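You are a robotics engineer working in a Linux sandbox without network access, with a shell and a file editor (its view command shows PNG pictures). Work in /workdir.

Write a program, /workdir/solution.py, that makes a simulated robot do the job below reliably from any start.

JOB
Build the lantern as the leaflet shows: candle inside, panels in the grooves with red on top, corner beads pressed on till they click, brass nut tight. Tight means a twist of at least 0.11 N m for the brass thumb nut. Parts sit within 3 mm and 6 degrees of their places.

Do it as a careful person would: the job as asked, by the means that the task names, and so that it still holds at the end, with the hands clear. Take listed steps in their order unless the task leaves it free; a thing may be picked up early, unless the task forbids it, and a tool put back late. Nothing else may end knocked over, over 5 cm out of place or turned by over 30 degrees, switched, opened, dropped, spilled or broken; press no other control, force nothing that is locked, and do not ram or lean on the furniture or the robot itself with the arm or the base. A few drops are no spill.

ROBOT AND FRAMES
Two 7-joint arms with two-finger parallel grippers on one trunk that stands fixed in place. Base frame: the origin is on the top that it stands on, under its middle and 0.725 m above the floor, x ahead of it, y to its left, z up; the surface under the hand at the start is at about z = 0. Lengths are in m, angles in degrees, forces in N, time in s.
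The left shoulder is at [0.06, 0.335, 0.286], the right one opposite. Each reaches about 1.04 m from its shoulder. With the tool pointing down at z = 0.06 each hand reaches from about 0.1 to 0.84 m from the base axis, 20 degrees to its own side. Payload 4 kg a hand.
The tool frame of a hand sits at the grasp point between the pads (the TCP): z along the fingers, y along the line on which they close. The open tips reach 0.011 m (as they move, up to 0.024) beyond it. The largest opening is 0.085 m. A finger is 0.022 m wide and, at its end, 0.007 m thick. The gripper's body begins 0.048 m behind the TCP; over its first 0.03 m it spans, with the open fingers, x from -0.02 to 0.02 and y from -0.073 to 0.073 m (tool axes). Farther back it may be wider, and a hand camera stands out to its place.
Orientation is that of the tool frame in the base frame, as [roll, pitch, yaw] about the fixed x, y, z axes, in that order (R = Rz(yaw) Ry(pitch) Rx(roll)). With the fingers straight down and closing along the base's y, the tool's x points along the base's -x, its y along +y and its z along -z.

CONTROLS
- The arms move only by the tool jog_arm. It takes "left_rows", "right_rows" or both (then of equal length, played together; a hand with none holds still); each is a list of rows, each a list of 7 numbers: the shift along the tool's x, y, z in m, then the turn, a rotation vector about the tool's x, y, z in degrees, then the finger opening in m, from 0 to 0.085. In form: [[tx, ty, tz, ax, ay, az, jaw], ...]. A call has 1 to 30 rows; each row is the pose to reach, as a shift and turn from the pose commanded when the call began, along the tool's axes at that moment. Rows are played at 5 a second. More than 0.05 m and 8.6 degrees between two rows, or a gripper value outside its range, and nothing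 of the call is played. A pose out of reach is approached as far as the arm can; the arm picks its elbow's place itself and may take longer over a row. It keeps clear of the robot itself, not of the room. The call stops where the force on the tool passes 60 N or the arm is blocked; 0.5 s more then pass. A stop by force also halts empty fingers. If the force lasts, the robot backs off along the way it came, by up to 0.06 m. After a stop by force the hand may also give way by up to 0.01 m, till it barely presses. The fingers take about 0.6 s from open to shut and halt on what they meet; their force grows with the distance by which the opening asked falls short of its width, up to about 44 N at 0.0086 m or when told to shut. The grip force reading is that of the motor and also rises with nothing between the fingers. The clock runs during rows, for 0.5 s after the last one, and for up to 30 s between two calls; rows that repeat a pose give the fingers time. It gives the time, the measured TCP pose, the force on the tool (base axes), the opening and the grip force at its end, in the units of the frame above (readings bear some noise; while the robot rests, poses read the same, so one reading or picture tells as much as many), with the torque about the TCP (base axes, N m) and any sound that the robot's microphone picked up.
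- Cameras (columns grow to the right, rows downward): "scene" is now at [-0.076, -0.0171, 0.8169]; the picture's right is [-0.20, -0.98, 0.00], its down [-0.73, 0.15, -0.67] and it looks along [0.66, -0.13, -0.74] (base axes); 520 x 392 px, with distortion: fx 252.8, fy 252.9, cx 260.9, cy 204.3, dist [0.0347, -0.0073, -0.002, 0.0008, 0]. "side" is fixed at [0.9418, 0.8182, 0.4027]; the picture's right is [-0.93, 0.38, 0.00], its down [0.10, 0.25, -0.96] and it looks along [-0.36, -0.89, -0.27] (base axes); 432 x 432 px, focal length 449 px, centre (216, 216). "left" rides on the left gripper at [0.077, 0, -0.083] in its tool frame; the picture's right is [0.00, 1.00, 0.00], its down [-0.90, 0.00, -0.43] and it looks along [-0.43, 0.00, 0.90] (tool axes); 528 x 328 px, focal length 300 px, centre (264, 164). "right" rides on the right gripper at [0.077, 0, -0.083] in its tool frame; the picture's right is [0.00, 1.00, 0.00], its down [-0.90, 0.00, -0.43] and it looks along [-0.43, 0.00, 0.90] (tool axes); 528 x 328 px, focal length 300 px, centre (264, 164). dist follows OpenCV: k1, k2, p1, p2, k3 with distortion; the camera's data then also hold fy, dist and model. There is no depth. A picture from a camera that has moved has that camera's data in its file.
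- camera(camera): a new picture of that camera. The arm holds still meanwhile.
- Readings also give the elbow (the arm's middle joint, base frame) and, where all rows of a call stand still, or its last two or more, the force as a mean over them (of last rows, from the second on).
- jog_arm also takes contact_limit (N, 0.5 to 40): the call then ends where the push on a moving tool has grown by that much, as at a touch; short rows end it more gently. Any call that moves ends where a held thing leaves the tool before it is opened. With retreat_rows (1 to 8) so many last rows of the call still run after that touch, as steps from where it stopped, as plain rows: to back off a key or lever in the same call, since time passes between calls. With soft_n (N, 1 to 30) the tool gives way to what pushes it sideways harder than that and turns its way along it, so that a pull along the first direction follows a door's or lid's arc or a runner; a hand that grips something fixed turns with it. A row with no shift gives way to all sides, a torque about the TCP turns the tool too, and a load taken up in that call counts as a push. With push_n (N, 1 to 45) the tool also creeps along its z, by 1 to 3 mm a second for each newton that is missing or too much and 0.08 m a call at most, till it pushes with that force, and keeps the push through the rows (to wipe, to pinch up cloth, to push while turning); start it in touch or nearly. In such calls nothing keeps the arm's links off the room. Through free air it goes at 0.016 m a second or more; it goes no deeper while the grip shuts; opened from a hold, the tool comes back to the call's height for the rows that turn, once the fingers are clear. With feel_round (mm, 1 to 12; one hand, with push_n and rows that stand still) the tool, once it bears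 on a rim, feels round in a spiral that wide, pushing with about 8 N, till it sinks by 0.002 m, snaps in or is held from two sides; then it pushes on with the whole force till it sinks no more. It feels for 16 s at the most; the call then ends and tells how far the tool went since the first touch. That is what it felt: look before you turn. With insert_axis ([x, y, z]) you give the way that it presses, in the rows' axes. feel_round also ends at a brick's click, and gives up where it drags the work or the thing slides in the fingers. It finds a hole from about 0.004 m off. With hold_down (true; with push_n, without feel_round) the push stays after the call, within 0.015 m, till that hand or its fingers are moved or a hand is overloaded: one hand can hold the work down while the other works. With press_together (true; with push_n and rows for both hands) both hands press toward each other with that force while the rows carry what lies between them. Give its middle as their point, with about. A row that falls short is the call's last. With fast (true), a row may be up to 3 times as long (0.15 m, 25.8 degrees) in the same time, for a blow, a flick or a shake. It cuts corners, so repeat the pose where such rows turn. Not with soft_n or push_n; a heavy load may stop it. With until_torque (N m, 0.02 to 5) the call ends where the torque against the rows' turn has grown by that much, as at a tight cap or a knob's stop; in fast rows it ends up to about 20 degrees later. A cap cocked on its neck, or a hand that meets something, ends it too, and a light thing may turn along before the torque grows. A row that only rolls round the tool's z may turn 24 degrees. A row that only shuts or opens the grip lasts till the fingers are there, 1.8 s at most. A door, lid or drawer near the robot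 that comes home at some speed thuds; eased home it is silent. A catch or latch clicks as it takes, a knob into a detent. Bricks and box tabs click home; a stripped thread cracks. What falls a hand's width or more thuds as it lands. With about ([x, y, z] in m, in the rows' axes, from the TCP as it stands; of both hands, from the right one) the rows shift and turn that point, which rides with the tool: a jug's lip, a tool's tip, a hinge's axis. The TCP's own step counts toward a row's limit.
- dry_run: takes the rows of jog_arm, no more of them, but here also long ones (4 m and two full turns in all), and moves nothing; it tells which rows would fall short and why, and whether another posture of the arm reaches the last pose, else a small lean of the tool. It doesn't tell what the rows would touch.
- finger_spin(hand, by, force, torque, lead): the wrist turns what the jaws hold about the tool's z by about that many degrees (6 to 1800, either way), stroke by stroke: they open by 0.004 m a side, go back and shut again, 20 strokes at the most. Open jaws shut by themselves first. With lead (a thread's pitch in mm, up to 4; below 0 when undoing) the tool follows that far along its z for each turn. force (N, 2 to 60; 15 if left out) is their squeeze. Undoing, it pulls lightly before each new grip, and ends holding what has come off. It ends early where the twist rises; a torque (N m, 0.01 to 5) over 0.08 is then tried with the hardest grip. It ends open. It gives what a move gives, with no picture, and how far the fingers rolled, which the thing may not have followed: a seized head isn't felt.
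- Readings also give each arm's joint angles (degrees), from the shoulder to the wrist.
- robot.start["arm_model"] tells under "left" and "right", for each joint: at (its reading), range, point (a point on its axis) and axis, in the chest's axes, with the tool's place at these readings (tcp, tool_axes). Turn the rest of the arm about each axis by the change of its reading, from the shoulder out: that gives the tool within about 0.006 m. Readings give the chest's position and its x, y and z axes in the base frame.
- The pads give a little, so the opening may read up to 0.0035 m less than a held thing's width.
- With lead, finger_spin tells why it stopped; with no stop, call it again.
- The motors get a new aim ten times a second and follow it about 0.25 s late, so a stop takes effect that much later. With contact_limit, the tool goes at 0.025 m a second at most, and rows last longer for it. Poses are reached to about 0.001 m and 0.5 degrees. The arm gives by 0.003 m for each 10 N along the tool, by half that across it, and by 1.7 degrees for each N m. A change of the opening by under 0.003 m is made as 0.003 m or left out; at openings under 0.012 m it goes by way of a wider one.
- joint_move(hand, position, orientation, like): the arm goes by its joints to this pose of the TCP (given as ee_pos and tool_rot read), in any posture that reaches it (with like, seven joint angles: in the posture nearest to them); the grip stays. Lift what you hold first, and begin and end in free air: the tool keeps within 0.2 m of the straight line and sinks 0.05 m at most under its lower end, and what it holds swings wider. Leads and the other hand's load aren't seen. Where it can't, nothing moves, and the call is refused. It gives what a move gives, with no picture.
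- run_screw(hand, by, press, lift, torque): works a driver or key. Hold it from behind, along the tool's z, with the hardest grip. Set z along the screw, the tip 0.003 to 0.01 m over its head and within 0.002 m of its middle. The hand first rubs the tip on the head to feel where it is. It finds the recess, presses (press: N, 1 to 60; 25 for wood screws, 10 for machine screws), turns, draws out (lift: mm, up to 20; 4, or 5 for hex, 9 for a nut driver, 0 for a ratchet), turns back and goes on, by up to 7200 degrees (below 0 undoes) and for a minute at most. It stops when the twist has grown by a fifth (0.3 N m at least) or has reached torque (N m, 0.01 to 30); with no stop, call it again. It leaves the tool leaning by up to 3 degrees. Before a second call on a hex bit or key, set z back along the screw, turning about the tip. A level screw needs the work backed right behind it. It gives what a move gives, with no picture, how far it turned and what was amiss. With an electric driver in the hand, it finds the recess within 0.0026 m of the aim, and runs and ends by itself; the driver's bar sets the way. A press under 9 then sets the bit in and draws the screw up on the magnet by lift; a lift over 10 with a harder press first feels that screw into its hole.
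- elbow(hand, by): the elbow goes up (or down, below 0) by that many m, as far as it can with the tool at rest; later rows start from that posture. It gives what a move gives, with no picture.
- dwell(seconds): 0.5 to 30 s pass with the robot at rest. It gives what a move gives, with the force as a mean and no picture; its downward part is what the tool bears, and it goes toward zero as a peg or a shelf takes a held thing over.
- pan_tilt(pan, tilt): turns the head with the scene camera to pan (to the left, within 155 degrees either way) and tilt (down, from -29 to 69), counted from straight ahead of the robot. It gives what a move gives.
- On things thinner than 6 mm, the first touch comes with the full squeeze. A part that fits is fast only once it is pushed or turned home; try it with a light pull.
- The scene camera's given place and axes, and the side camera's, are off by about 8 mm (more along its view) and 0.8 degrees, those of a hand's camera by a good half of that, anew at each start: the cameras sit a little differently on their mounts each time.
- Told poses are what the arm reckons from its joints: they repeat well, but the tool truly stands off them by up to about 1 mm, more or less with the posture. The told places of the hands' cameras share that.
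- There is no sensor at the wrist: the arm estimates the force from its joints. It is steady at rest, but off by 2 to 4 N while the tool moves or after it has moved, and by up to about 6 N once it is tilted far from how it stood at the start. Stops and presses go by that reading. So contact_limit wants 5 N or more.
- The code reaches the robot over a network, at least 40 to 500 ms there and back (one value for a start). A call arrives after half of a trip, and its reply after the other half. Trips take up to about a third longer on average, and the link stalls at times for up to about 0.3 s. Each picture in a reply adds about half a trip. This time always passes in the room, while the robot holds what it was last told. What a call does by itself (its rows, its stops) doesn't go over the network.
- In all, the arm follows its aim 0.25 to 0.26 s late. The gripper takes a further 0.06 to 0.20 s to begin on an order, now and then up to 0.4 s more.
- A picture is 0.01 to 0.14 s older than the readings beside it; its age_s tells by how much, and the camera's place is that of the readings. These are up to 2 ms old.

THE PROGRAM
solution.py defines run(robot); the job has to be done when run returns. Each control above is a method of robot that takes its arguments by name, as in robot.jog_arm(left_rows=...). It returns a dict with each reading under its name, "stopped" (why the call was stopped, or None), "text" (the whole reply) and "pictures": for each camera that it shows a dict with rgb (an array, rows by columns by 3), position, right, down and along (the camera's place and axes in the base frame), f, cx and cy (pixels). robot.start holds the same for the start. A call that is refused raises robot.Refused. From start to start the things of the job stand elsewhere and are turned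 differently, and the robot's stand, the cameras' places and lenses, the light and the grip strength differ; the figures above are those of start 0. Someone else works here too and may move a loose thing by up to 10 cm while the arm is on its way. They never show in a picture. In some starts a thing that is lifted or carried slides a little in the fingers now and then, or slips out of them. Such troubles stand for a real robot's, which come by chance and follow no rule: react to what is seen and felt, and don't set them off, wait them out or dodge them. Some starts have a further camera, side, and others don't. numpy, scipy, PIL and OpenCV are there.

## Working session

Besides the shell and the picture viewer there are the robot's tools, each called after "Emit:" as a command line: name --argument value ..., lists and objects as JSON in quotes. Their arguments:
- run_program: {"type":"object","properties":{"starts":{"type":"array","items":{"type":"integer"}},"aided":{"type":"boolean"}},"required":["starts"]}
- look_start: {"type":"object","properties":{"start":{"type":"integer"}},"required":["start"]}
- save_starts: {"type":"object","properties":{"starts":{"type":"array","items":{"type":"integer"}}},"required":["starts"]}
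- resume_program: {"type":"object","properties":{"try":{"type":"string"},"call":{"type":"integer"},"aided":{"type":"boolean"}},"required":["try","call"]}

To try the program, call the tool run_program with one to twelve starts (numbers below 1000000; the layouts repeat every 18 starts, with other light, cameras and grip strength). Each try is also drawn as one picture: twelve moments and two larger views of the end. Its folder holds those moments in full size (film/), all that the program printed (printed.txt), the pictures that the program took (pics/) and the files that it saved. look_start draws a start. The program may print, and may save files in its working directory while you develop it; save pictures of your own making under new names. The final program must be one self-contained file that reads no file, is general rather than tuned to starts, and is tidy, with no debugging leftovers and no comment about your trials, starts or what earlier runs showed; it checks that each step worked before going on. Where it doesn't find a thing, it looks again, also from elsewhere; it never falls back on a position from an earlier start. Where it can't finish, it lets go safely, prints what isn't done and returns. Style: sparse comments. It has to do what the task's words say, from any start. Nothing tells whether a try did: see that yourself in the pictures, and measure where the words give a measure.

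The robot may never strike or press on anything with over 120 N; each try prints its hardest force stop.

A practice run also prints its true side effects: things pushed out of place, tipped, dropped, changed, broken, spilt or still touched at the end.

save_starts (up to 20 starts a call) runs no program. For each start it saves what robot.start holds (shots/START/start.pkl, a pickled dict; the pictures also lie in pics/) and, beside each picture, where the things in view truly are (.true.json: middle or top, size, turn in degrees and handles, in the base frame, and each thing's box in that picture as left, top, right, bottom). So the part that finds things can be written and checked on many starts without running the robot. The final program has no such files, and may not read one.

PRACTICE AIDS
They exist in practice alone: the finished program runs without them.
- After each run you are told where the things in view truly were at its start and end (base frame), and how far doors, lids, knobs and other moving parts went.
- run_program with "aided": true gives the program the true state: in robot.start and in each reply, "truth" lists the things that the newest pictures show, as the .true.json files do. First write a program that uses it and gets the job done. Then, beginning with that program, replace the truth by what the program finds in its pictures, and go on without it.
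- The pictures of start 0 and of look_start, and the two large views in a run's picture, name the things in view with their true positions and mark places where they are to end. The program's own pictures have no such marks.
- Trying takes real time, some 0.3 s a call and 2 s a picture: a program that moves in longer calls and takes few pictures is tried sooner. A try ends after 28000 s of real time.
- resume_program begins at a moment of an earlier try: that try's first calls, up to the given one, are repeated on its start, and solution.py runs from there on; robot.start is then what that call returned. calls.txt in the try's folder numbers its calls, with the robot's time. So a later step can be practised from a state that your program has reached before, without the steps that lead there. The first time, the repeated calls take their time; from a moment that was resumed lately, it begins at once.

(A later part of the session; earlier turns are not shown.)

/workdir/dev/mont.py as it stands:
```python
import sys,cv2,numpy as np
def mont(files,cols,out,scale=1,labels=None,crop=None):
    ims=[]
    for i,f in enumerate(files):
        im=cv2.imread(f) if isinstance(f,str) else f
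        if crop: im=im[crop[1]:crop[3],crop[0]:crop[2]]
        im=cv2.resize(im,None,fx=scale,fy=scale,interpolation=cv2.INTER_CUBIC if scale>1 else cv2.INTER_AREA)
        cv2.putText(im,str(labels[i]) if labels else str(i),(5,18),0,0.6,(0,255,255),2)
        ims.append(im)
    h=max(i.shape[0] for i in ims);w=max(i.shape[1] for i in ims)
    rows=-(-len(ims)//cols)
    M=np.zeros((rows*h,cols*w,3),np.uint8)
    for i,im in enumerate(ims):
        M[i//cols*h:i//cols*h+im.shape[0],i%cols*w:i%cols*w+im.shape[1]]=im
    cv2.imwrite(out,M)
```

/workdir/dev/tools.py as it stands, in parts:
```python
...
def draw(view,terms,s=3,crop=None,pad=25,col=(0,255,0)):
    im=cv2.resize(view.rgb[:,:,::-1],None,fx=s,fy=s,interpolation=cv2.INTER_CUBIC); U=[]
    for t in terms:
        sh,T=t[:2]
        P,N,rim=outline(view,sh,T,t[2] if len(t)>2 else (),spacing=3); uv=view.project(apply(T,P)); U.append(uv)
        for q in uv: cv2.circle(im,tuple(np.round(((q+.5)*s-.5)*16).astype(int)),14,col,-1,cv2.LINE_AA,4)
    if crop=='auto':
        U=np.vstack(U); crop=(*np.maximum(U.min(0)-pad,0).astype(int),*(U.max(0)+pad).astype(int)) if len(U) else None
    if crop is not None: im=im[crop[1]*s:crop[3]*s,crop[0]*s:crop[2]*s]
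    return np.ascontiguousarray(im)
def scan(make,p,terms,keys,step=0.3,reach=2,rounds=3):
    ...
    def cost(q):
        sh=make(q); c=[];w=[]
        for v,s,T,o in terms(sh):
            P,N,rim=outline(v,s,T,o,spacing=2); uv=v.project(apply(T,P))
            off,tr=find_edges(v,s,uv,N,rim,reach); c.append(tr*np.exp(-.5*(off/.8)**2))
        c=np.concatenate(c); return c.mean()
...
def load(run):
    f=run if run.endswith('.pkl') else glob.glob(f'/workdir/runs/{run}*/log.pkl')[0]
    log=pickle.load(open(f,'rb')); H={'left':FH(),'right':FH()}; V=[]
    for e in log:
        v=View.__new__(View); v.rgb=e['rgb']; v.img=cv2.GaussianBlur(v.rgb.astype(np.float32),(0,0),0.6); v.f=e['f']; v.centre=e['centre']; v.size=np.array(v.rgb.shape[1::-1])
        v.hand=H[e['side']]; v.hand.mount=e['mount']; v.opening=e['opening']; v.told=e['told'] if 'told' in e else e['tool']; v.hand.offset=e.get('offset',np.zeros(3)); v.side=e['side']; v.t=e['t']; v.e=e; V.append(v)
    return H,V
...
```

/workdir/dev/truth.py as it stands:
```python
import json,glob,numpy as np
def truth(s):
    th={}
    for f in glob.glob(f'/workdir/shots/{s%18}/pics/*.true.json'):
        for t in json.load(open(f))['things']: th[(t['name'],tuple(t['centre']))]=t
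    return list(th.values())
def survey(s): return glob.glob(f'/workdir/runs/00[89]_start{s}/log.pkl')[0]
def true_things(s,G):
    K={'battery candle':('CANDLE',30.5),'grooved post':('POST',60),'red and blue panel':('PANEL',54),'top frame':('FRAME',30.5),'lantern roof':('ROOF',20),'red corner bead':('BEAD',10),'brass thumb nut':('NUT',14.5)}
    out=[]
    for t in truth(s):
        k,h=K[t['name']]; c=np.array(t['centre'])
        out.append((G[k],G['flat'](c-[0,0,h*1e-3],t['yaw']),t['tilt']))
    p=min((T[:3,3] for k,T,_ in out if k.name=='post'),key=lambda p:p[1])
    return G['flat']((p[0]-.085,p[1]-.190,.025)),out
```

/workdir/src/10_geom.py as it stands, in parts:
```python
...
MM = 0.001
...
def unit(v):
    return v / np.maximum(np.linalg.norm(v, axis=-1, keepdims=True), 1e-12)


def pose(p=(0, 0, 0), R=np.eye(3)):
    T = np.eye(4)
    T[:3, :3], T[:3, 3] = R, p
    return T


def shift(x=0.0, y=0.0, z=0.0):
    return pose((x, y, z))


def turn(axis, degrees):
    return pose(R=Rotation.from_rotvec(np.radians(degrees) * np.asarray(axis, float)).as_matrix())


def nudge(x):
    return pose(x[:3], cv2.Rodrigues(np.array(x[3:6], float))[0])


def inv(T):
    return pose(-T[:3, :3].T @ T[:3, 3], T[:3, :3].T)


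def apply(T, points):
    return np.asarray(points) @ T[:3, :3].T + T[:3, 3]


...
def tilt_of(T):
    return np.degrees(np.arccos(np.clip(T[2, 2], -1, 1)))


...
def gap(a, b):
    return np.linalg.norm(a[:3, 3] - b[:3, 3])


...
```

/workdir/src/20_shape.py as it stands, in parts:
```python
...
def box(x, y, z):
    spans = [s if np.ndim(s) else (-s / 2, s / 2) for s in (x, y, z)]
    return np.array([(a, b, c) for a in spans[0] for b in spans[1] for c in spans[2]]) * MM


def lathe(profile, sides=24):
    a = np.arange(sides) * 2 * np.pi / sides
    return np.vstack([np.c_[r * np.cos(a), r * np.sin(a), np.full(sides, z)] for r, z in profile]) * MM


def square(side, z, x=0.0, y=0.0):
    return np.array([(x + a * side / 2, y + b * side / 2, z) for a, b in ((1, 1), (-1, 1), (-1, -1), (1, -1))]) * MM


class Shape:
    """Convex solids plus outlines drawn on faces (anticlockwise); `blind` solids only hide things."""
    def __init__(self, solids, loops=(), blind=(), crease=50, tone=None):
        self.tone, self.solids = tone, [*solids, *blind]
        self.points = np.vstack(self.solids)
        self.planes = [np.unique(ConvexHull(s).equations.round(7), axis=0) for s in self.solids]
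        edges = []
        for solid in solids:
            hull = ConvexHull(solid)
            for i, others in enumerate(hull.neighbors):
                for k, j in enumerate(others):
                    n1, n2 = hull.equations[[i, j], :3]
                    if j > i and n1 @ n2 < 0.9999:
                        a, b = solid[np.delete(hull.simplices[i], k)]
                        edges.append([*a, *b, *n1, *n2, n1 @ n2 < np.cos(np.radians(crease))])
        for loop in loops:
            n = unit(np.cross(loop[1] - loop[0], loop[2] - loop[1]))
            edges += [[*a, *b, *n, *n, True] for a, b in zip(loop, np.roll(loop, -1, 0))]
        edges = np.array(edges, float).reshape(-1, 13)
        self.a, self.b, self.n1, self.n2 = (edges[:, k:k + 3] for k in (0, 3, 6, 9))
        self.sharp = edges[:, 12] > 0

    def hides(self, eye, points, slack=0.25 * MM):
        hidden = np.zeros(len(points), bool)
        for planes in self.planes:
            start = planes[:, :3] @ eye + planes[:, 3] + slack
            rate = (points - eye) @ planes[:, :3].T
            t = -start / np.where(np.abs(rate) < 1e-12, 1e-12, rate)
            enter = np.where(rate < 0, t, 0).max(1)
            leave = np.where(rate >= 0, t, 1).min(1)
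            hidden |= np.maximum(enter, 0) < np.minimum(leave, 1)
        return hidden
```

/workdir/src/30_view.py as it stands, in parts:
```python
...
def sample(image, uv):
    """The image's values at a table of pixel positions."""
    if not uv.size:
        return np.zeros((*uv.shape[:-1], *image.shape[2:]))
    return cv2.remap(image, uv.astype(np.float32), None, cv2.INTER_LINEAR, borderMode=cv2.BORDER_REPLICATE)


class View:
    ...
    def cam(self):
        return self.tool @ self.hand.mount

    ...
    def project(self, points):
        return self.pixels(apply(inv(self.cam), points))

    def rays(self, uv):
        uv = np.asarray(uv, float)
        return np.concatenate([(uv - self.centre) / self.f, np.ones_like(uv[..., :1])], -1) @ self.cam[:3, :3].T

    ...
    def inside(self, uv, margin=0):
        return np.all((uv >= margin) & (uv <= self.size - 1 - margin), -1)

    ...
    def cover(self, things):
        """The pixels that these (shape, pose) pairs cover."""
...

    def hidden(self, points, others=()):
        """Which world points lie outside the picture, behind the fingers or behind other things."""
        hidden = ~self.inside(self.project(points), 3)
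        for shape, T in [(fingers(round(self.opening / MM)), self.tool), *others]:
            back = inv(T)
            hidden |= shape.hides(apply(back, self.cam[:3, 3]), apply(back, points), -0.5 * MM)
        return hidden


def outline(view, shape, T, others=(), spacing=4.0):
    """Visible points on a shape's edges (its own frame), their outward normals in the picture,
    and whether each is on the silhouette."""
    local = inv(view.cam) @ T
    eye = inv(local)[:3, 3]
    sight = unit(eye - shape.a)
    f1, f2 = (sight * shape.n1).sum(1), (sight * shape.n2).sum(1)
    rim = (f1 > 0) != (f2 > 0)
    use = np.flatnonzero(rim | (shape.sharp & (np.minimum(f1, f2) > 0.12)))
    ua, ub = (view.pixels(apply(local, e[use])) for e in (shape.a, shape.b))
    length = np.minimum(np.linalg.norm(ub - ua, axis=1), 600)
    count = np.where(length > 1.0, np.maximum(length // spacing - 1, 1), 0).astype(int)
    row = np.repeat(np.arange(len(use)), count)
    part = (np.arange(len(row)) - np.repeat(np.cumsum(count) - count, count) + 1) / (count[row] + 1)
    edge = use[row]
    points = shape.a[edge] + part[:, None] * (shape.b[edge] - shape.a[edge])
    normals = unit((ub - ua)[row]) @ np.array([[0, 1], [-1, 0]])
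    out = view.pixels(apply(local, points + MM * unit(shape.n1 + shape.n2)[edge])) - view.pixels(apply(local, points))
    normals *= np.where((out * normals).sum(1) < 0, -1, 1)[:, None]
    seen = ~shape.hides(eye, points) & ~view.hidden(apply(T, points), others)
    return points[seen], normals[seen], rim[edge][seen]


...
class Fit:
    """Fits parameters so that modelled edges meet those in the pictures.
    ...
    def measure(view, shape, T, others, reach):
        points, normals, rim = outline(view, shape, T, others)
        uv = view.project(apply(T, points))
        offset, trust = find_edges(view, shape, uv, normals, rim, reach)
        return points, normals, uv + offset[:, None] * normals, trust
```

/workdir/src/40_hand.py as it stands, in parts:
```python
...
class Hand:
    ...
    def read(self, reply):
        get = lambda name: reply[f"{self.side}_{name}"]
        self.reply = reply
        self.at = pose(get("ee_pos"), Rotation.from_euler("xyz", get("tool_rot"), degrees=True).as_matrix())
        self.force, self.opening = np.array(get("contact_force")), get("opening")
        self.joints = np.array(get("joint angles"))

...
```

View /workdir/v/a.png

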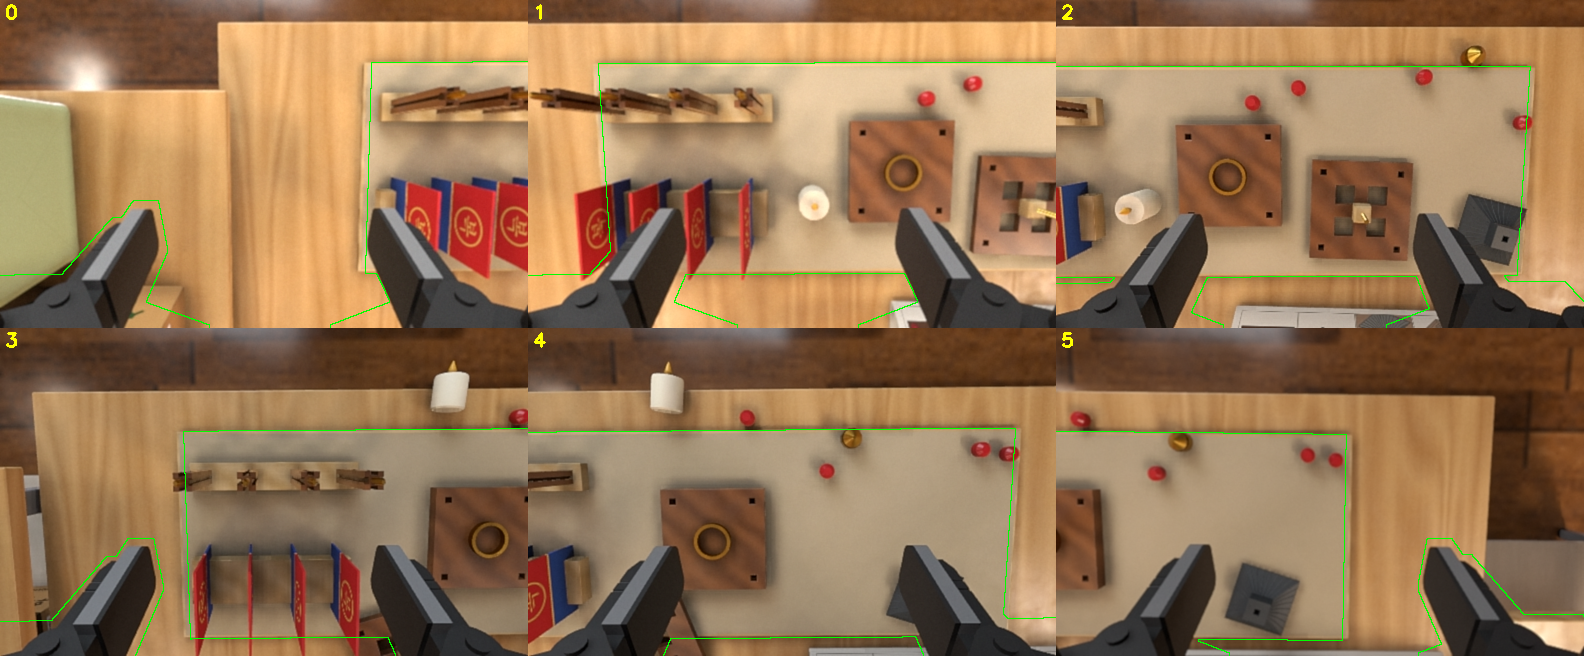

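```bash
cd /workdir; cat > src/25_models.py <<'E'
CORNERS = [(52, 52), (52, -52), (-52, -52), (-52, 52)]
MAT_TOP, BASE_TOP = 9 * MM, 25 * MM

# Mean and spread of log green, red/green and blue/green, relative to the mat's colour.
COLOURS = {"mat": ((-0.12, 0.01, 0.01), (0.2, 0.03, 0.04)), "table": ((-0.1, 0.15, -0.21), (0.16, 0.03, 0.05)),
           "pale": ((-0.35, 0.08, -0.07), (0.25, 0.06, 0.08)), "wood": ((-0.85, 0.3, -0.2), (0.33, 0.08, 0.11)),
           "red": ((-1.3, 1.1, 0.1), (0.5, 0.3, 0.17)), "blue": ((-1.4, -0.1, 0.7), (0.45, 0.3, 0.2)),
           "slate": ((-0.85, -0.11, 0.19), (0.25, 0.05, 0.06)), "brass": ((-0.6, 0.25, -0.8), (0.45, 0.1, 0.27)),
           "wax": ((0.17, -0.03, 0.08), (0.15, 0.035, 0.04))}


class Kind:
    """A part of the kit, with its origin in the middle of the face it stands on; sizes are given in mm.

    width, grip: its size between the fingers, and the height at which their tips end;
    middle: the height of its bulk; sides: how many ways round it fits, 0 if it is round;
    tilts: the ways it may lie."""

    def __init__(self, name, shape, colours, width=0, grip=0, middle=0, sides=0, tilts=(0,)):
        self.name, self.shape, self.colours, self.sides, self.tilts = name, shape, colours, sides, tilts
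        self.width, self.grip, self.middle = width * MM, grip * MM, middle * MM
        self.radius = np.hypot(*shape.points[:, :2].T).max()
        self.height = shape.points[:, 2].max()


def post_shape():
    ribs = [np.vstack([box((2 * a, 9 * a), (2 * b, 9 * b), (0, 106)),
                       box((3.5 * a, 9 * a), (3.5 * b, 9 * b), (106, 110))]) for a in (1, -1) for b in (1, -1)]
    return Shape([*ribs, lathe([(3, 110), (3, 129), (1.7, 132)], 12), box(7.7, 7.7, (-12, 0))],
                 blind=[box(17, 17, (0, 106)), box(10, 10, (0, 110))])


BASE = Kind("base", Shape(
    [box(136, 136, (-16, 0))],
    [*(square(8.3, 0, *c) for c in CORNERS), lathe([(19.4, 8.4)], 32), lathe([(23.7, 8.4)], 32)],
    [lathe([(23.5, 0), (23.5, 8.2)])]), ["wood"], sides=4)
CANDLE = Kind("candle", Shape(
    [lathe([(18.75, 0), (18.75, 41.5)], 32), lathe([(3, 41.5), (4.5, 48.5), (0.8, 61)], 12)]),
    ["wax"], width=37.5, grip=16, middle=21, tilts=(0, 18, 90))
POST = Kind("post", post_shape(), ["wood", "brass"], width=18, grip=77, middle=55, sides=4)
PANEL = Kind("panel", Shape([box(93, 3, (0, 108))]), ["red", "blue"], width=3, grip=76, middle=54, sides=2)
FRAME = Kind("top frame", Shape(
    [box(136, 136, (0, 10)), box(22, 22, (10, 30)), lathe([(3, 30), (3, 59.5), (2, 61)], 12)],
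    [*(square(8.5, 10, *c) for c in CORNERS), *(square(26, 10, a * 22 / 52, b * 22 / 52) for a, b in CORNERS)]),
    ["wood"], width=22, grip=13, middle=10, sides=4)
BEAD = Kind("bead", Shape(
    [lathe([(8, 0), (9.9, 4), (9.9, 15), (4.8, 20)])], [lathe([(3.8, 0)], 12)[::-1]], crease=180, tone=(1, -1, -0.6)),
    ["red"], width=20, grip=2.5, middle=10, tilts=(0, 25, 90, 134, 180))
ROOF = Kind("roof", Shape(
    [np.vstack([square(84.6, 0), square(84.6, 3.5), square(30, 23)]), box(30, 30, (23, 40))], [square(7.6, 40)]),
    ["slate"], width=30, grip=25.5, middle=15, sides=4)
NUT = Kind("nut", Shape(
    [lathe([(13.1, 0), (13.1, 15.5)]), lathe([(12, 15.5), (12, 18), (2, 29)])], [lathe([(3.8, 0)], 12)[::-1]],
    crease=180), ["brass"], width=26.4, grip=2.5, middle=11, tilts=(0, 23, 90, 131))

MOUNT = pose((0.077, 0, -0.083)) @ turn(Z, 90) @ turn(X, -25.47)


def tip(opening):
    """How far the fingertips reach beyond the TCP."""
    return np.sqrt(0.0571 ** 2 - (opening / 2 - 0.0054) ** 2) - 0.0330


def finger_solids(opening):
    y, z = opening / MM / 2, tip(opening) / MM
    side = [box(22.5, (y, y + 7), (z - 38, z)),
            np.vstack([box(16, (y, y + 13), (z - 8, z - 6)), box(18, (y, y + 15), (z - 42, z - 40))]),
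            box(28, (y, y + 26), (z - 54, z - 39)),
            np.vstack([box(38, (y, y + 14), (z - 62, z - 46)), box(38, (4, 22), (-70, -50))]),
            np.vstack([box(16, (y + 14, y + 28), (z - 52, z - 42)), box(16, (45, 66 + y / 5), (-75, -60))])]
    return side + [s * (1, -1, 1) for s in side]


@functools.lru_cache(None)
def fingers(opening_mm):
    return Shape([], blind=finger_solids(opening_mm * MM))
E
cat > src/35_find.py <<'E'


# ---------------------------------------------------------------- finding things

DIRECTIONS = np.arange(12) * np.pi / 6


class Thing:
    def __init__(self, kind, T, score=1.0):
        self.kind, self.T, self.score = kind, T, score

    @property
    def middle(self):
        return apply(self.T, Z * self.kind.middle)


def bodies(things):
    return [(thing.kind.shape, thing.T) for thing in things]


def mat_colour(views):
    pixels = np.vstack([view.img[::3, ::3].reshape(-1, 3) for view in views])
    low, high = np.percentile(pixels[:, 2], (80, 93))
    return np.median(pixels[(pixels[:, 2] >= low) & (pixels[:, 2] <= high)], 0)


@functools.lru_cache(12)
def colour_classes(view):
    r, g, b = np.moveaxis(np.log((view.img + 6) / (view.hand.mat + 6)), 2, 0).astype(np.float32)
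    odds = {name: (1 + sum(((c - m) / s) ** 2 for c, m, s in zip((g, r - g, b - g), mean, spread)) / 12) ** -7.5
            / np.float32(np.prod(spread) ** 0.7) for name, (mean, spread) in COLOURS.items()}
    total = sum(odds.values()) + 0.02
    return {name: (p / total).astype(np.float32) for name, p in odds.items()}


def likeness(view, colours):
    return sum(colour_classes(view)[name] for name in colours)


@functools.lru_cache(12)
def clear_pixels(view):
    mask = 1 - cv2.dilate(view.cover([(fingers(round(view.opening / MM)), view.tool)]), np.ones((3, 3), np.uint8))
    mask[[0, -1]] = mask[:, [0, -1]] = 0
    return mask.astype(np.float32)


@functools.lru_cache(8)
def edge_maps(view, kind, slack):
    """For each direction, where an edge is near: first any edge, then one with the kind's colour behind it."""
    gx, gy = (cv2.Sobel(view.img, cv2.CV_32F, dx, 1 - dx, scale=0.25) for dx in (1, 0))
    xx, xy, yy = (gx * gx).sum(2), (gx * gy).sum(2), (gy * gy).sum(2)
    like, disc = likeness(view, kind.colours), cv2.getStructuringElement(cv2.MORPH_ELLIPSE, (2 * slack + 1,) * 2)
    plain, own = [], []
    for c, s in zip(np.cos(DIRECTIONS).tolist(), np.sin(DIRECTIONS).tolist()):
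        across = np.maximum(c * c * xx + 2 * c * s * xy + s * s * yy, 0)
        edge = np.clip((np.sqrt(across) - np.sqrt(np.maximum(xx + yy - across, 0)) - 3) / 15, 0, 1) * clear_pixels(view)
        plain.append(edge)
        own.append(edge * (0.2 + 0.8 * cv2.warpAffine(like, np.array([[1, 0, 2 * c], [0, 1, 2 * s]]), view.size)))
    maps = [cv2.blur(cv2.dilate(m, disc), disc.shape) * clear_pixels(view) for m in plain + own]
    return np.stack(maps).reshape(-1)


def sweep(views, kind, T, shifts, slack, others):
    """How well the kind's outline at T, shifted over the table, meets edges in the pictures."""
    total, count = np.zeros(len(shifts)), np.zeros(len(shifts))
    for view in views:
        points, normals, rim = outline(view, kind.shape, T, max(4, slack * view.scale(T[:3, 3]) * 2))
        points = apply(T, points)
        seen = ~view.behind(points, others)
        uv = view.project(points[seen] + shifts[:, None])
        u, v = np.moveaxis(np.clip(uv + 0.5, 0, view.size - 1).astype(int), 2, 0)
        layer = np.round(np.arctan2(normals[:, 1], normals[:, 0]) / DIRECTIONS[1]).astype(int) % 12 + 12 * rim
        maps = edge_maps(view, kind, max(1, round(slack * view.scale(T[:3, 3] * (1, 1, 0)) * 0.7)))
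        total += maps[(layer[seen] * view.size[1] + v) * view.size[0] + u].sum(1)
        count += clear_pixels(view)[v, u].sum(1)
    return total / (count + 8)


def refine(views, kind, T, others=(), reaches=(4, 3, 2, 2), spread=(0.004, 0.08)):
    """Fits a thing's pose; its score tells how well edges and colour agree."""
    centre = pose(apply(T, Z * kind.middle))
    moved = lambda x: centre @ nudge(x) @ inv(centre) @ T
    fit = Fit(lambda x: [(view, kind.shape, moved(x), others) for view in views], np.repeat(spread, 3), reaches)
    T, like, area = moved(fit.x), 0.0, 30.0
    for view in views:
        eye = view.cam[:3, 3]
        nearer = [(s, P) for s, P in others if np.linalg.norm(P[:3, 3] - eye) < np.linalg.norm(T[:3, 3] - eye)]
        mask = view.cover([(kind.shape, T)]) * (1 - view.cover(nearer)) * clear_pixels(view)
        like, area = like + (mask * likeness(view, kind.colours)).sum(), area + mask.sum()
    thing = Thing(kind, T, fit.quality * fit.count / (fit.count + 6) * min(1.0, like / area / 0.5))
    thing.fit = fit
    return thing


def stances(kind, levels):
    """The poses in which a thing may rest, with its middle over the origin."""
    for tilt in kind.tilts:
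        if kind.sides:
            yaws = np.arange(0, 360 / kind.sides, 6 if kind.radius > 0.03 else 15)
        else:
            yaws = np.arange(0, 360, 360 if tilt % 180 == 0 else 45 if tilt < 45 else 20)
        for yaw in yaws:
            T = turn(Z, yaw) @ turn(Y, tilt) @ shift(z=-kind.middle)
            lowest = apply(T, kind.shape.points)[:, 2].min()
            yield from (shift(z=level - lowest) @ T for level in levels)


def match(views, kind, spot, radius, levels, others=(), keep=4):
    """The best fit of a thing of this kind within the radius of a spot."""
    slack = max(1.5 * MM, 0.06 * kind.radius)
    steps = np.arange(-(radius // slack), radius // slack + 1) * slack
    shifts = np.array([(x, y, 0) for x in steps for y in steps if np.hypot(x, y) <= radius])
    views = [view for view in views if view.inside(view.project([*spot[:2], levels[0]]), -radius * view.scale(spot))]
    found = []
    for T in stances(kind, levels):
        T = shift(*spot[:2]) @ T
        scores = sweep(views, kind, T, shifts, slack, others)
        found.append((scores.max(), pose(shifts[scores.argmax()]) @ T))
    found.sort(key=lambda item: -item[0])
    best = [T for _, T in found[:keep]] + [next(T for _, T in found if tilt_of(T) < 1)]
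    reaches = (8, 5, 3, 2, 2) if slack > 2 * MM else (4, 3, 2, 2)
    return max((refine(views, kind, T, others, reaches) for T in best),
               key=lambda thing: thing.score + 0.04 * (tilt_of(thing.T) < 8))


def spots(views, kind, area, known, count):
    """Places where the kind's colour gathers and is not due to known things."""
    cell = 3 * MM
    grid = np.stack(np.meshgrid(*(np.arange(*span, cell) for span in area)), -1)
    layers = []
    for z in {POST: (0.05, 0.09, 0.12), PANEL: (0.08, 0.11)}.get(kind, [MAT_TOP + kind.middle]):
        like = seen = 0
        for view in views:
            uv = view.project(np.dstack([grid, np.full(grid.shape[:2], z)]))
            free = clear_pixels(view) * (1 - cv2.dilate(view.cover(bodies(known)), np.ones((5, 5), np.uint8)))
            like, seen = like + sample(likeness(view, kind.colours) * free, uv), seen + sample(free, uv)
        layers.append(like / (seen + 0.3))
    layer, size = np.min(layers, 0), min(kind.radius, 0.03 if kind is PANEL else 1) / cell
    score = cv2.GaussianBlur(layer, (0, 0), size / 2.5) - 0.7 * cv2.GaussianBlur(layer, (0, 0), size * 1.2)
    found = []
    while len(found) < count and score.max() > 0.04:
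        spot = grid.reshape(-1, 2)[score.argmax()]
        score[np.linalg.norm(grid - spot, axis=2) < 1.3 * size * cell + 0.004] = 0
        found.append(np.r_[spot, MAT_TOP])
    return found


def find(views, kind, area, known, levels, count=1):
    """Up to `count` things of this kind, the surest first."""
    found = []
    while len(found) < count:
        tried = []
        for spot in spots(views, kind, area, known + found, 5):
            radius = max(0.012, 0.7 * kind.radius if kind is PANEL else 0.4 * kind.radius)
            thing = match(views, kind, spot, radius, levels, bodies(known + found))
            if all(np.linalg.norm(thing.middle - other.middle) > 0.015 for other in known + found):
                tried.append(thing)
                if thing.score > 0.6:
                    break
        if not tried or max(thing.score for thing in tried) < 0.35:
            break
        found.append(max(tried, key=lambda thing: thing.score))
    return found
E
python3 - <<'E'
s=open('src/30_view.py').read()
old=s[s.index("    def hidden(self, points"):s.index("def outline(")]
new='''    def behind(self, points, things):
        hidden = np.zeros(len(points), bool)
        for shape, T in things:
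            back = inv(T)
            hidden |= shape.hides(apply(back, self.cam[:3, 3]), apply(back, points), -0.5 * MM)
        return hidden

    def shows(self, points, others=()):
        """Which points are in the picture and behind neither the fingers nor other things."""
        things = [(fingers(round(self.opening / MM)), self.tool), *others]
        return self.inside(self.project(points), 3) & ~self.behind(points, things)


'''
s=s.replace(old,new)
s=s.replace("def outline(view, shape, T, others=(), spacing=4.0):","def outline(view, shape, T, spacing=4.0):")
s=s.replace('"""Visible points on a shape\'s edges (its own frame), their outward normals in the picture,','"""Points on the edges that a shape shows (in its own frame), their outward normals in the picture,')
s=s.replace("seen = ~shape.hides(eye, points) & ~view.hidden(apply(T, points), others)","seen = ~shape.hides(eye, points)")
s=s.replace("""        points, normals, rim = outline(view, shape, T, others)
""","""        points, normals, rim = outline(view, shape, T)
        seen = view.shows(apply(T, points), others)
        points, normals, rim = points[seen], normals[seen], rim[seen]
""")
s=s.replace("""    def rays(self, uv):""","""    def scale(self, point):
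        return self.f / np.linalg.norm(point - self.cam[:3, 3])

    def rays(self, uv):""")
open('src/30_view.py','w').write(s)
s=open('src/20_shape.py').read()
s=s.replace("""        hidden = np.zeros(len(points), bool)
        for planes""","""        hidden = np.zeros(len(points), bool)
        if not (np.linalg.norm(np.cross(self.centre - eye, unit(points - eye)), axis=1) < self.size).any():
            return hidden
        for planes""")
s=s.replace("""        self.planes = [""","""        self.centre = (self.points.min(0) + self.points.max(0)) / 2
        self.size = np.linalg.norm(self.points - self.centre, axis=1).max() + MM
        self.planes = [""")
open('src/20_shape.py','w').write(s)
s=open('dev/tools.py').read()
s=s.replace("P,N,rim=outline(view,sh,T,t[2] if len(t)>2 else (),spacing=3); uv=view.project(apply(T,P))","P,N,rim=outline(view,sh,T,spacing=3); P=P[view.shows(apply(T,P),t[2] if len(t)>2 else ())]; uv=view.project(apply(T,P))")
s=s.replace("P,N,rim=outline(v,s,T,o,spacing=2); uv","P,N,rim=outline(v,s,T,spacing=2); k=v.shows(apply(T,P),o); P,N,rim=P[k],N[k],rim[k]; uv")
open('dev/tools.py','w').write(s)
E
cat > dev/f1.py <<'E'
from tools import *
from truth import *
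import time
M=pickle.load(open('mounts.pkl','rb'))
for s in map(int,sys.argv[1:]):
    t0=time.time()
    H,V=load(survey(s)); B,th=true_things(s,globals()); o=[]
    for h in H:
        vs=[v for v in V if v.side==h]; H[h].mat=mat_colour(vs)
        b=find([vs[2]],BASE,((.3,.8),(-.3,.4)),[],[MAT_TOP])
        o.append(f"base {gap(b[0].T,B)*1e3:.0f}/{b[0].score:.2f}" if b else 'NOBASE')
        H[h].mount=M[s,h]
    colour_classes.cache_clear()
    known=[Thing(BASE,B)]; area=((B[0,3]-.25,B[0,3]+.25),(B[1,3]-.5,B[1,3]+.5))
    for k,n in ((FRAME,1),(ROOF,1),(PANEL,4),(POST,4),(CANDLE,1),(BEAD,4),(NUT,1)):
        f=find(V,k,area,known,{PANEL:[MAT_TOP],POST:[.011]}.get(k,[0,MAT_TOP]),n); known+=f; q=[]
        for t in f:
            c=apply(t.T,Z*{CANDLE:.0305,NUT:.0145,BEAD:.01}.get(k,0))
            d,tl=min((np.linalg.norm(c-apply(T,Z*{CANDLE:.0305,NUT:.0145,BEAD:.01}.get(k,0))),tl) for kk,T,tl in th if kk is k)
            q.append(f"{d*1e3:.0f}/{t.score:.2f}"+(f"[{tilt_of(t.T):.0f} vs {tl}]" if abs(tilt_of(t.T)-tl)>8 or tl>8 else ''))
        o.append(k.name+' '+' '.join(q)+(' MISSING' if len(f)<n else ''))
    print(s,f"{time.time()-t0:.0f}s",'|'.join(o),flush=True)
E
cd dev; export OMP_NUM_THREADS=1; python3 f1.py 18 19 20 & python3 f1.py 21 27 29; wait
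```

```text
18 8s base 4/0.89|base 4/0.93|top frame 0/0.86|roof 0/0.85|panel 1/0.73 1/0.65 2/0.83 2/0.72|post 1/0.65 1/0.70 0/0.72 1/0.69|candle 0/0.86|bead 0/0.83 0/0.83 0/0.82 1/0.82|nut 2/0.82
21 9s base 6/0.92|base 4/0.91|top frame 0/0.86|roof 1/0.79|panel 1/0.80 2/0.73 3/0.72 1/0.74|post 0/0.75 MISSING|candle 1/0.81|bead 1/0.83 2/0.82 1/0.75 1/0.80|nut 1/0.79
19 8s base 6/0.95|base 7/0.91|top frame 0/0.84|roof 3/0.85|panel 1/0.74 2/0.86 2/0.78 1/0.74|post 1/0.73 1/0.73 1/0.74 1/0.76|candle 1/0.82[89 vs 90]|bead 1/0.81 1/0.79 0/0.78 1/0.77|nut 1/0.83
27 11s base 4/0.80|base 4/0.81|top frame  MISSING|roof 0/0.78|panel 4/0.69 1/0.64 1/0.80 3/0.83|post 3/0.69 1/0.71 0/0.74 223/0.39|candle 1/0.83[90 vs 90]|bead 1/0.76 1/0.72 1/0.69 2/0.74|nut 1/0.80
20 8s base 6/0.91|base 7/0.90|top frame 0/0.83|roof 1/0.85|panel 1/0.75 4/0.76 3/0.60 2/0.70|post 1/0.69 2/0.68 0/0.69 1/0.72|candle 1/0.84|bead 1/0.76 1/0.74 1/0.74 1/0.77|nut 1/0.82
29 7s base 9/0.93|base 3/0.94|top frame 0/0.86|roof 1/0.80|panel 1/0.78 1/0.81 3/0.78 1/0.76|post 1/0.76 1/0.77 1/0.78 1/0.78|candle 0/0.81|bead 2/0.84 2/0.80 2/0.79 1/0.78|nut 1/0.68[132 vs 131]
```

```bash
cd /workdir; python3 - <<'E'
s=open('src/35_find.py').read()
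s=s.replace("radius = max(0.012, 0.7 * kind.radius if kind is PANEL else 0.4 * kind.radius)","radius = 0.032 if kind in (POST, PANEL) else max(0.012, 0.4 * kind.radius)")
s=s.replace("known + found, 5)","known + found, 7)")
open('src/35_find.py','w').write(s)
E
cd dev; export OMP_NUM_THREADS=1; (python3 f1.py 21 22 23 24 25 26 27 > /tmp/a.txt &  python3 f1.py 28 30 31 32 33 34 35 > /tmp/b.txt; wait); cat /tmp/a.txt /tmp/b.txt | sed 's/base [0-9]*\/0.[0-9]*|//g; s/0\././g'
```

```text
21 11s top frame 0/.86|roof 1/.79|panel 1/.80 2/.73 3/.72 1/.74|post 0/.75 MISSING|candle 1/.81|bead 1/.83 2/.82 1/.75 1/.80|nut 1/.79
22 8s top frame 0/.83|roof 1/.79|panel 0/.69 2/.76 2/.75 0/.72|post 1/.73 1/.73 1/.76 1/.75|candle 1/.80|bead 1/.77 1/.71 1/.71 1/.79[25 vs 0]|nut 1/.78
23 9s top frame 0/.85|roof 0/.83|panel 1/.76 0/.85 2/.82 1/.74|post 1/.74 1/.75 2/.77 1/.75|candle 1/.81|bead 1/.81 1/.75 2/.76[134 vs 134] 0/.79|nut 0/.82
24 9s top frame 0/.84|roof 1/.87|panel 1/.82 4/.77 2/.73 2/.77|post 1/.71 1/.73 0/.73 2/.71|candle 1/.87|bead 0/.84 0/.79 0/.78 1/.80|nut 1/.83
25 9s top frame 0/.79|roof 1/.80|panel 1/.68 1/.82 3/.75 0/.67|post 1/.70 1/.68 1/.70 1/.72|candle 1/.87|bead 1/.74 3/.73 1/.71 2/.70|nut 0/.77
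26 9s top frame 0/.80|roof 1/.82|panel 1/.79 1/.64 4/.76 2/.66|post 2/.67 2/.68 0/.67 1/.67|candle 1/.86|bead 1/.74 1/.75 3/.72[24 vs 0] 1/.71|nut 1/.81
27 14s top frame 2/.78|roof 0/.78|panel 4/.69 1/.64 1/.80 3/.83|post 3/.69 1/.71 0/.74 MISSING|candle 1/.83[90 vs 90]|bead 1/.76 1/.72 1/.69 2/.74|nut 1/.80
28 8s top frame 0/.85|roof 1/.81|panel 1/.70 2/.83 2/.80 1/.73|post 1/.74 1/.74 1/.74 1/.75|candle 1/.82|bead 1/.81 1/.77 1/.82 1/.79|nut 1/.84
30 9s top frame 1/.86|roof 2/.85|panel 1/.75 1/.69 3/.80 2/.72|post 1/.71 1/.70 0/.71 2/.69|candle 2/.89[16 vs 16]|bead 1/.80 2/.77 1/.80 1/.80|nut 1/.80[27 vs 23]
31 8s top frame 0/.86|roof 1/.85|panel 0/.78 1/.78 3/.80 1/.76|post 1/.74 1/.73 1/.77 1/.74|candle 1/.84[89 vs 91]|bead 0/.84 0/.82 0/.80 1/.78|nut 1/.84
32 9s top frame 1/.83|roof 1/.86|panel 1/.73 1/.79 2/.72 1/.63|post 1/.67 1/.67 1/.73 1/.74|candle 2/.86[18 vs 18]|bead 0/.80 1/.80 0/.77 1/.81|nut 1/.83
33 9s top frame 0/.82|roof 1/.79|panel 1/.72 2/.76 2/.76 0/.73|post 1/.72 1/.73 1/.79 1/.75|candle 1/.81[88 vs 90]|bead 1/.78 2/.74 0/.72[25 vs 0] 0/.77|nut 1/.81
34 8s top frame 0/.84|roof 3/.86|panel 1/.78 2/.81 2/.81 1/.76|post 1/.77 1/.77 1/.77 1/.77|candle 1/.81|bead 0/.85 0/.81 1/.77 1/.79|nut 0/.77
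35 8s top frame 0/.83|roof 2/.81|panel 2/.78 2/.73 2/.70 4/.77|post 1/.72 2/.68 1/.71 1/.75|candle 1/.86|bead 0/.81 2/.80 0/.76 0/.80|nut 0/.83
```

```bash
cd /workdir/dev; export OMP_NUM_THREADS=1; python3 - <<'E'
from tools import *
from truth import *
M=pickle.load(open('mounts.pkl','rb'))
for s in (21,27):
    H,V=load(survey(s)); B,th=true_things(s,globals())
    for h in H: H[h].mat=mat_colour([v for v in V if v.side==h]); H[h].mount=M[s,h]
    known=[Thing(BASE,B)]+[Thing(k,T) for k,T,t in th if k in(PANEL,FRAME,ROOF)]
    for m in (.25,.15):
        area=((B[0,3]-m,B[0,3]+m),(B[1,3]-.5,B[1,3]+.5))
        print(np.array(spots(V,POST,area,known,9))[:,:2].round(3).tolist())
E
```

```text
[[0.583, 0.265], [0.697, 0.139], [0.697, -0.32], [0.583, 0.328], [0.7, 0.217], [0.697, -0.398], [0.7, -0.218], [0.697, -0.194], [0.697, 0.01]]
[[0.584, 0.265], [0.584, 0.328], [0.584, 0.391], [0.584, 0.205], [0.587, 0.307], [0.587, 0.37], [0.584, 0.244], [0.587, 0.286], [0.587, 0.349]]
[[0.583, 0.475], [0.718, 0.226], [0.583, 0.412], [0.7, 0.052], [0.583, 0.538], [0.7, 0.025], [0.7, 0.415], [0.7, -0.182], [0.583, 0.361]]
[[0.584, 0.475], [0.584, 0.412], [0.584, 0.538], [0.584, 0.361], [0.626, -0.005], [0.584, 0.433], [0.584, 0.382], [0.584, 0.34], [0.587, 0.517]]
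```

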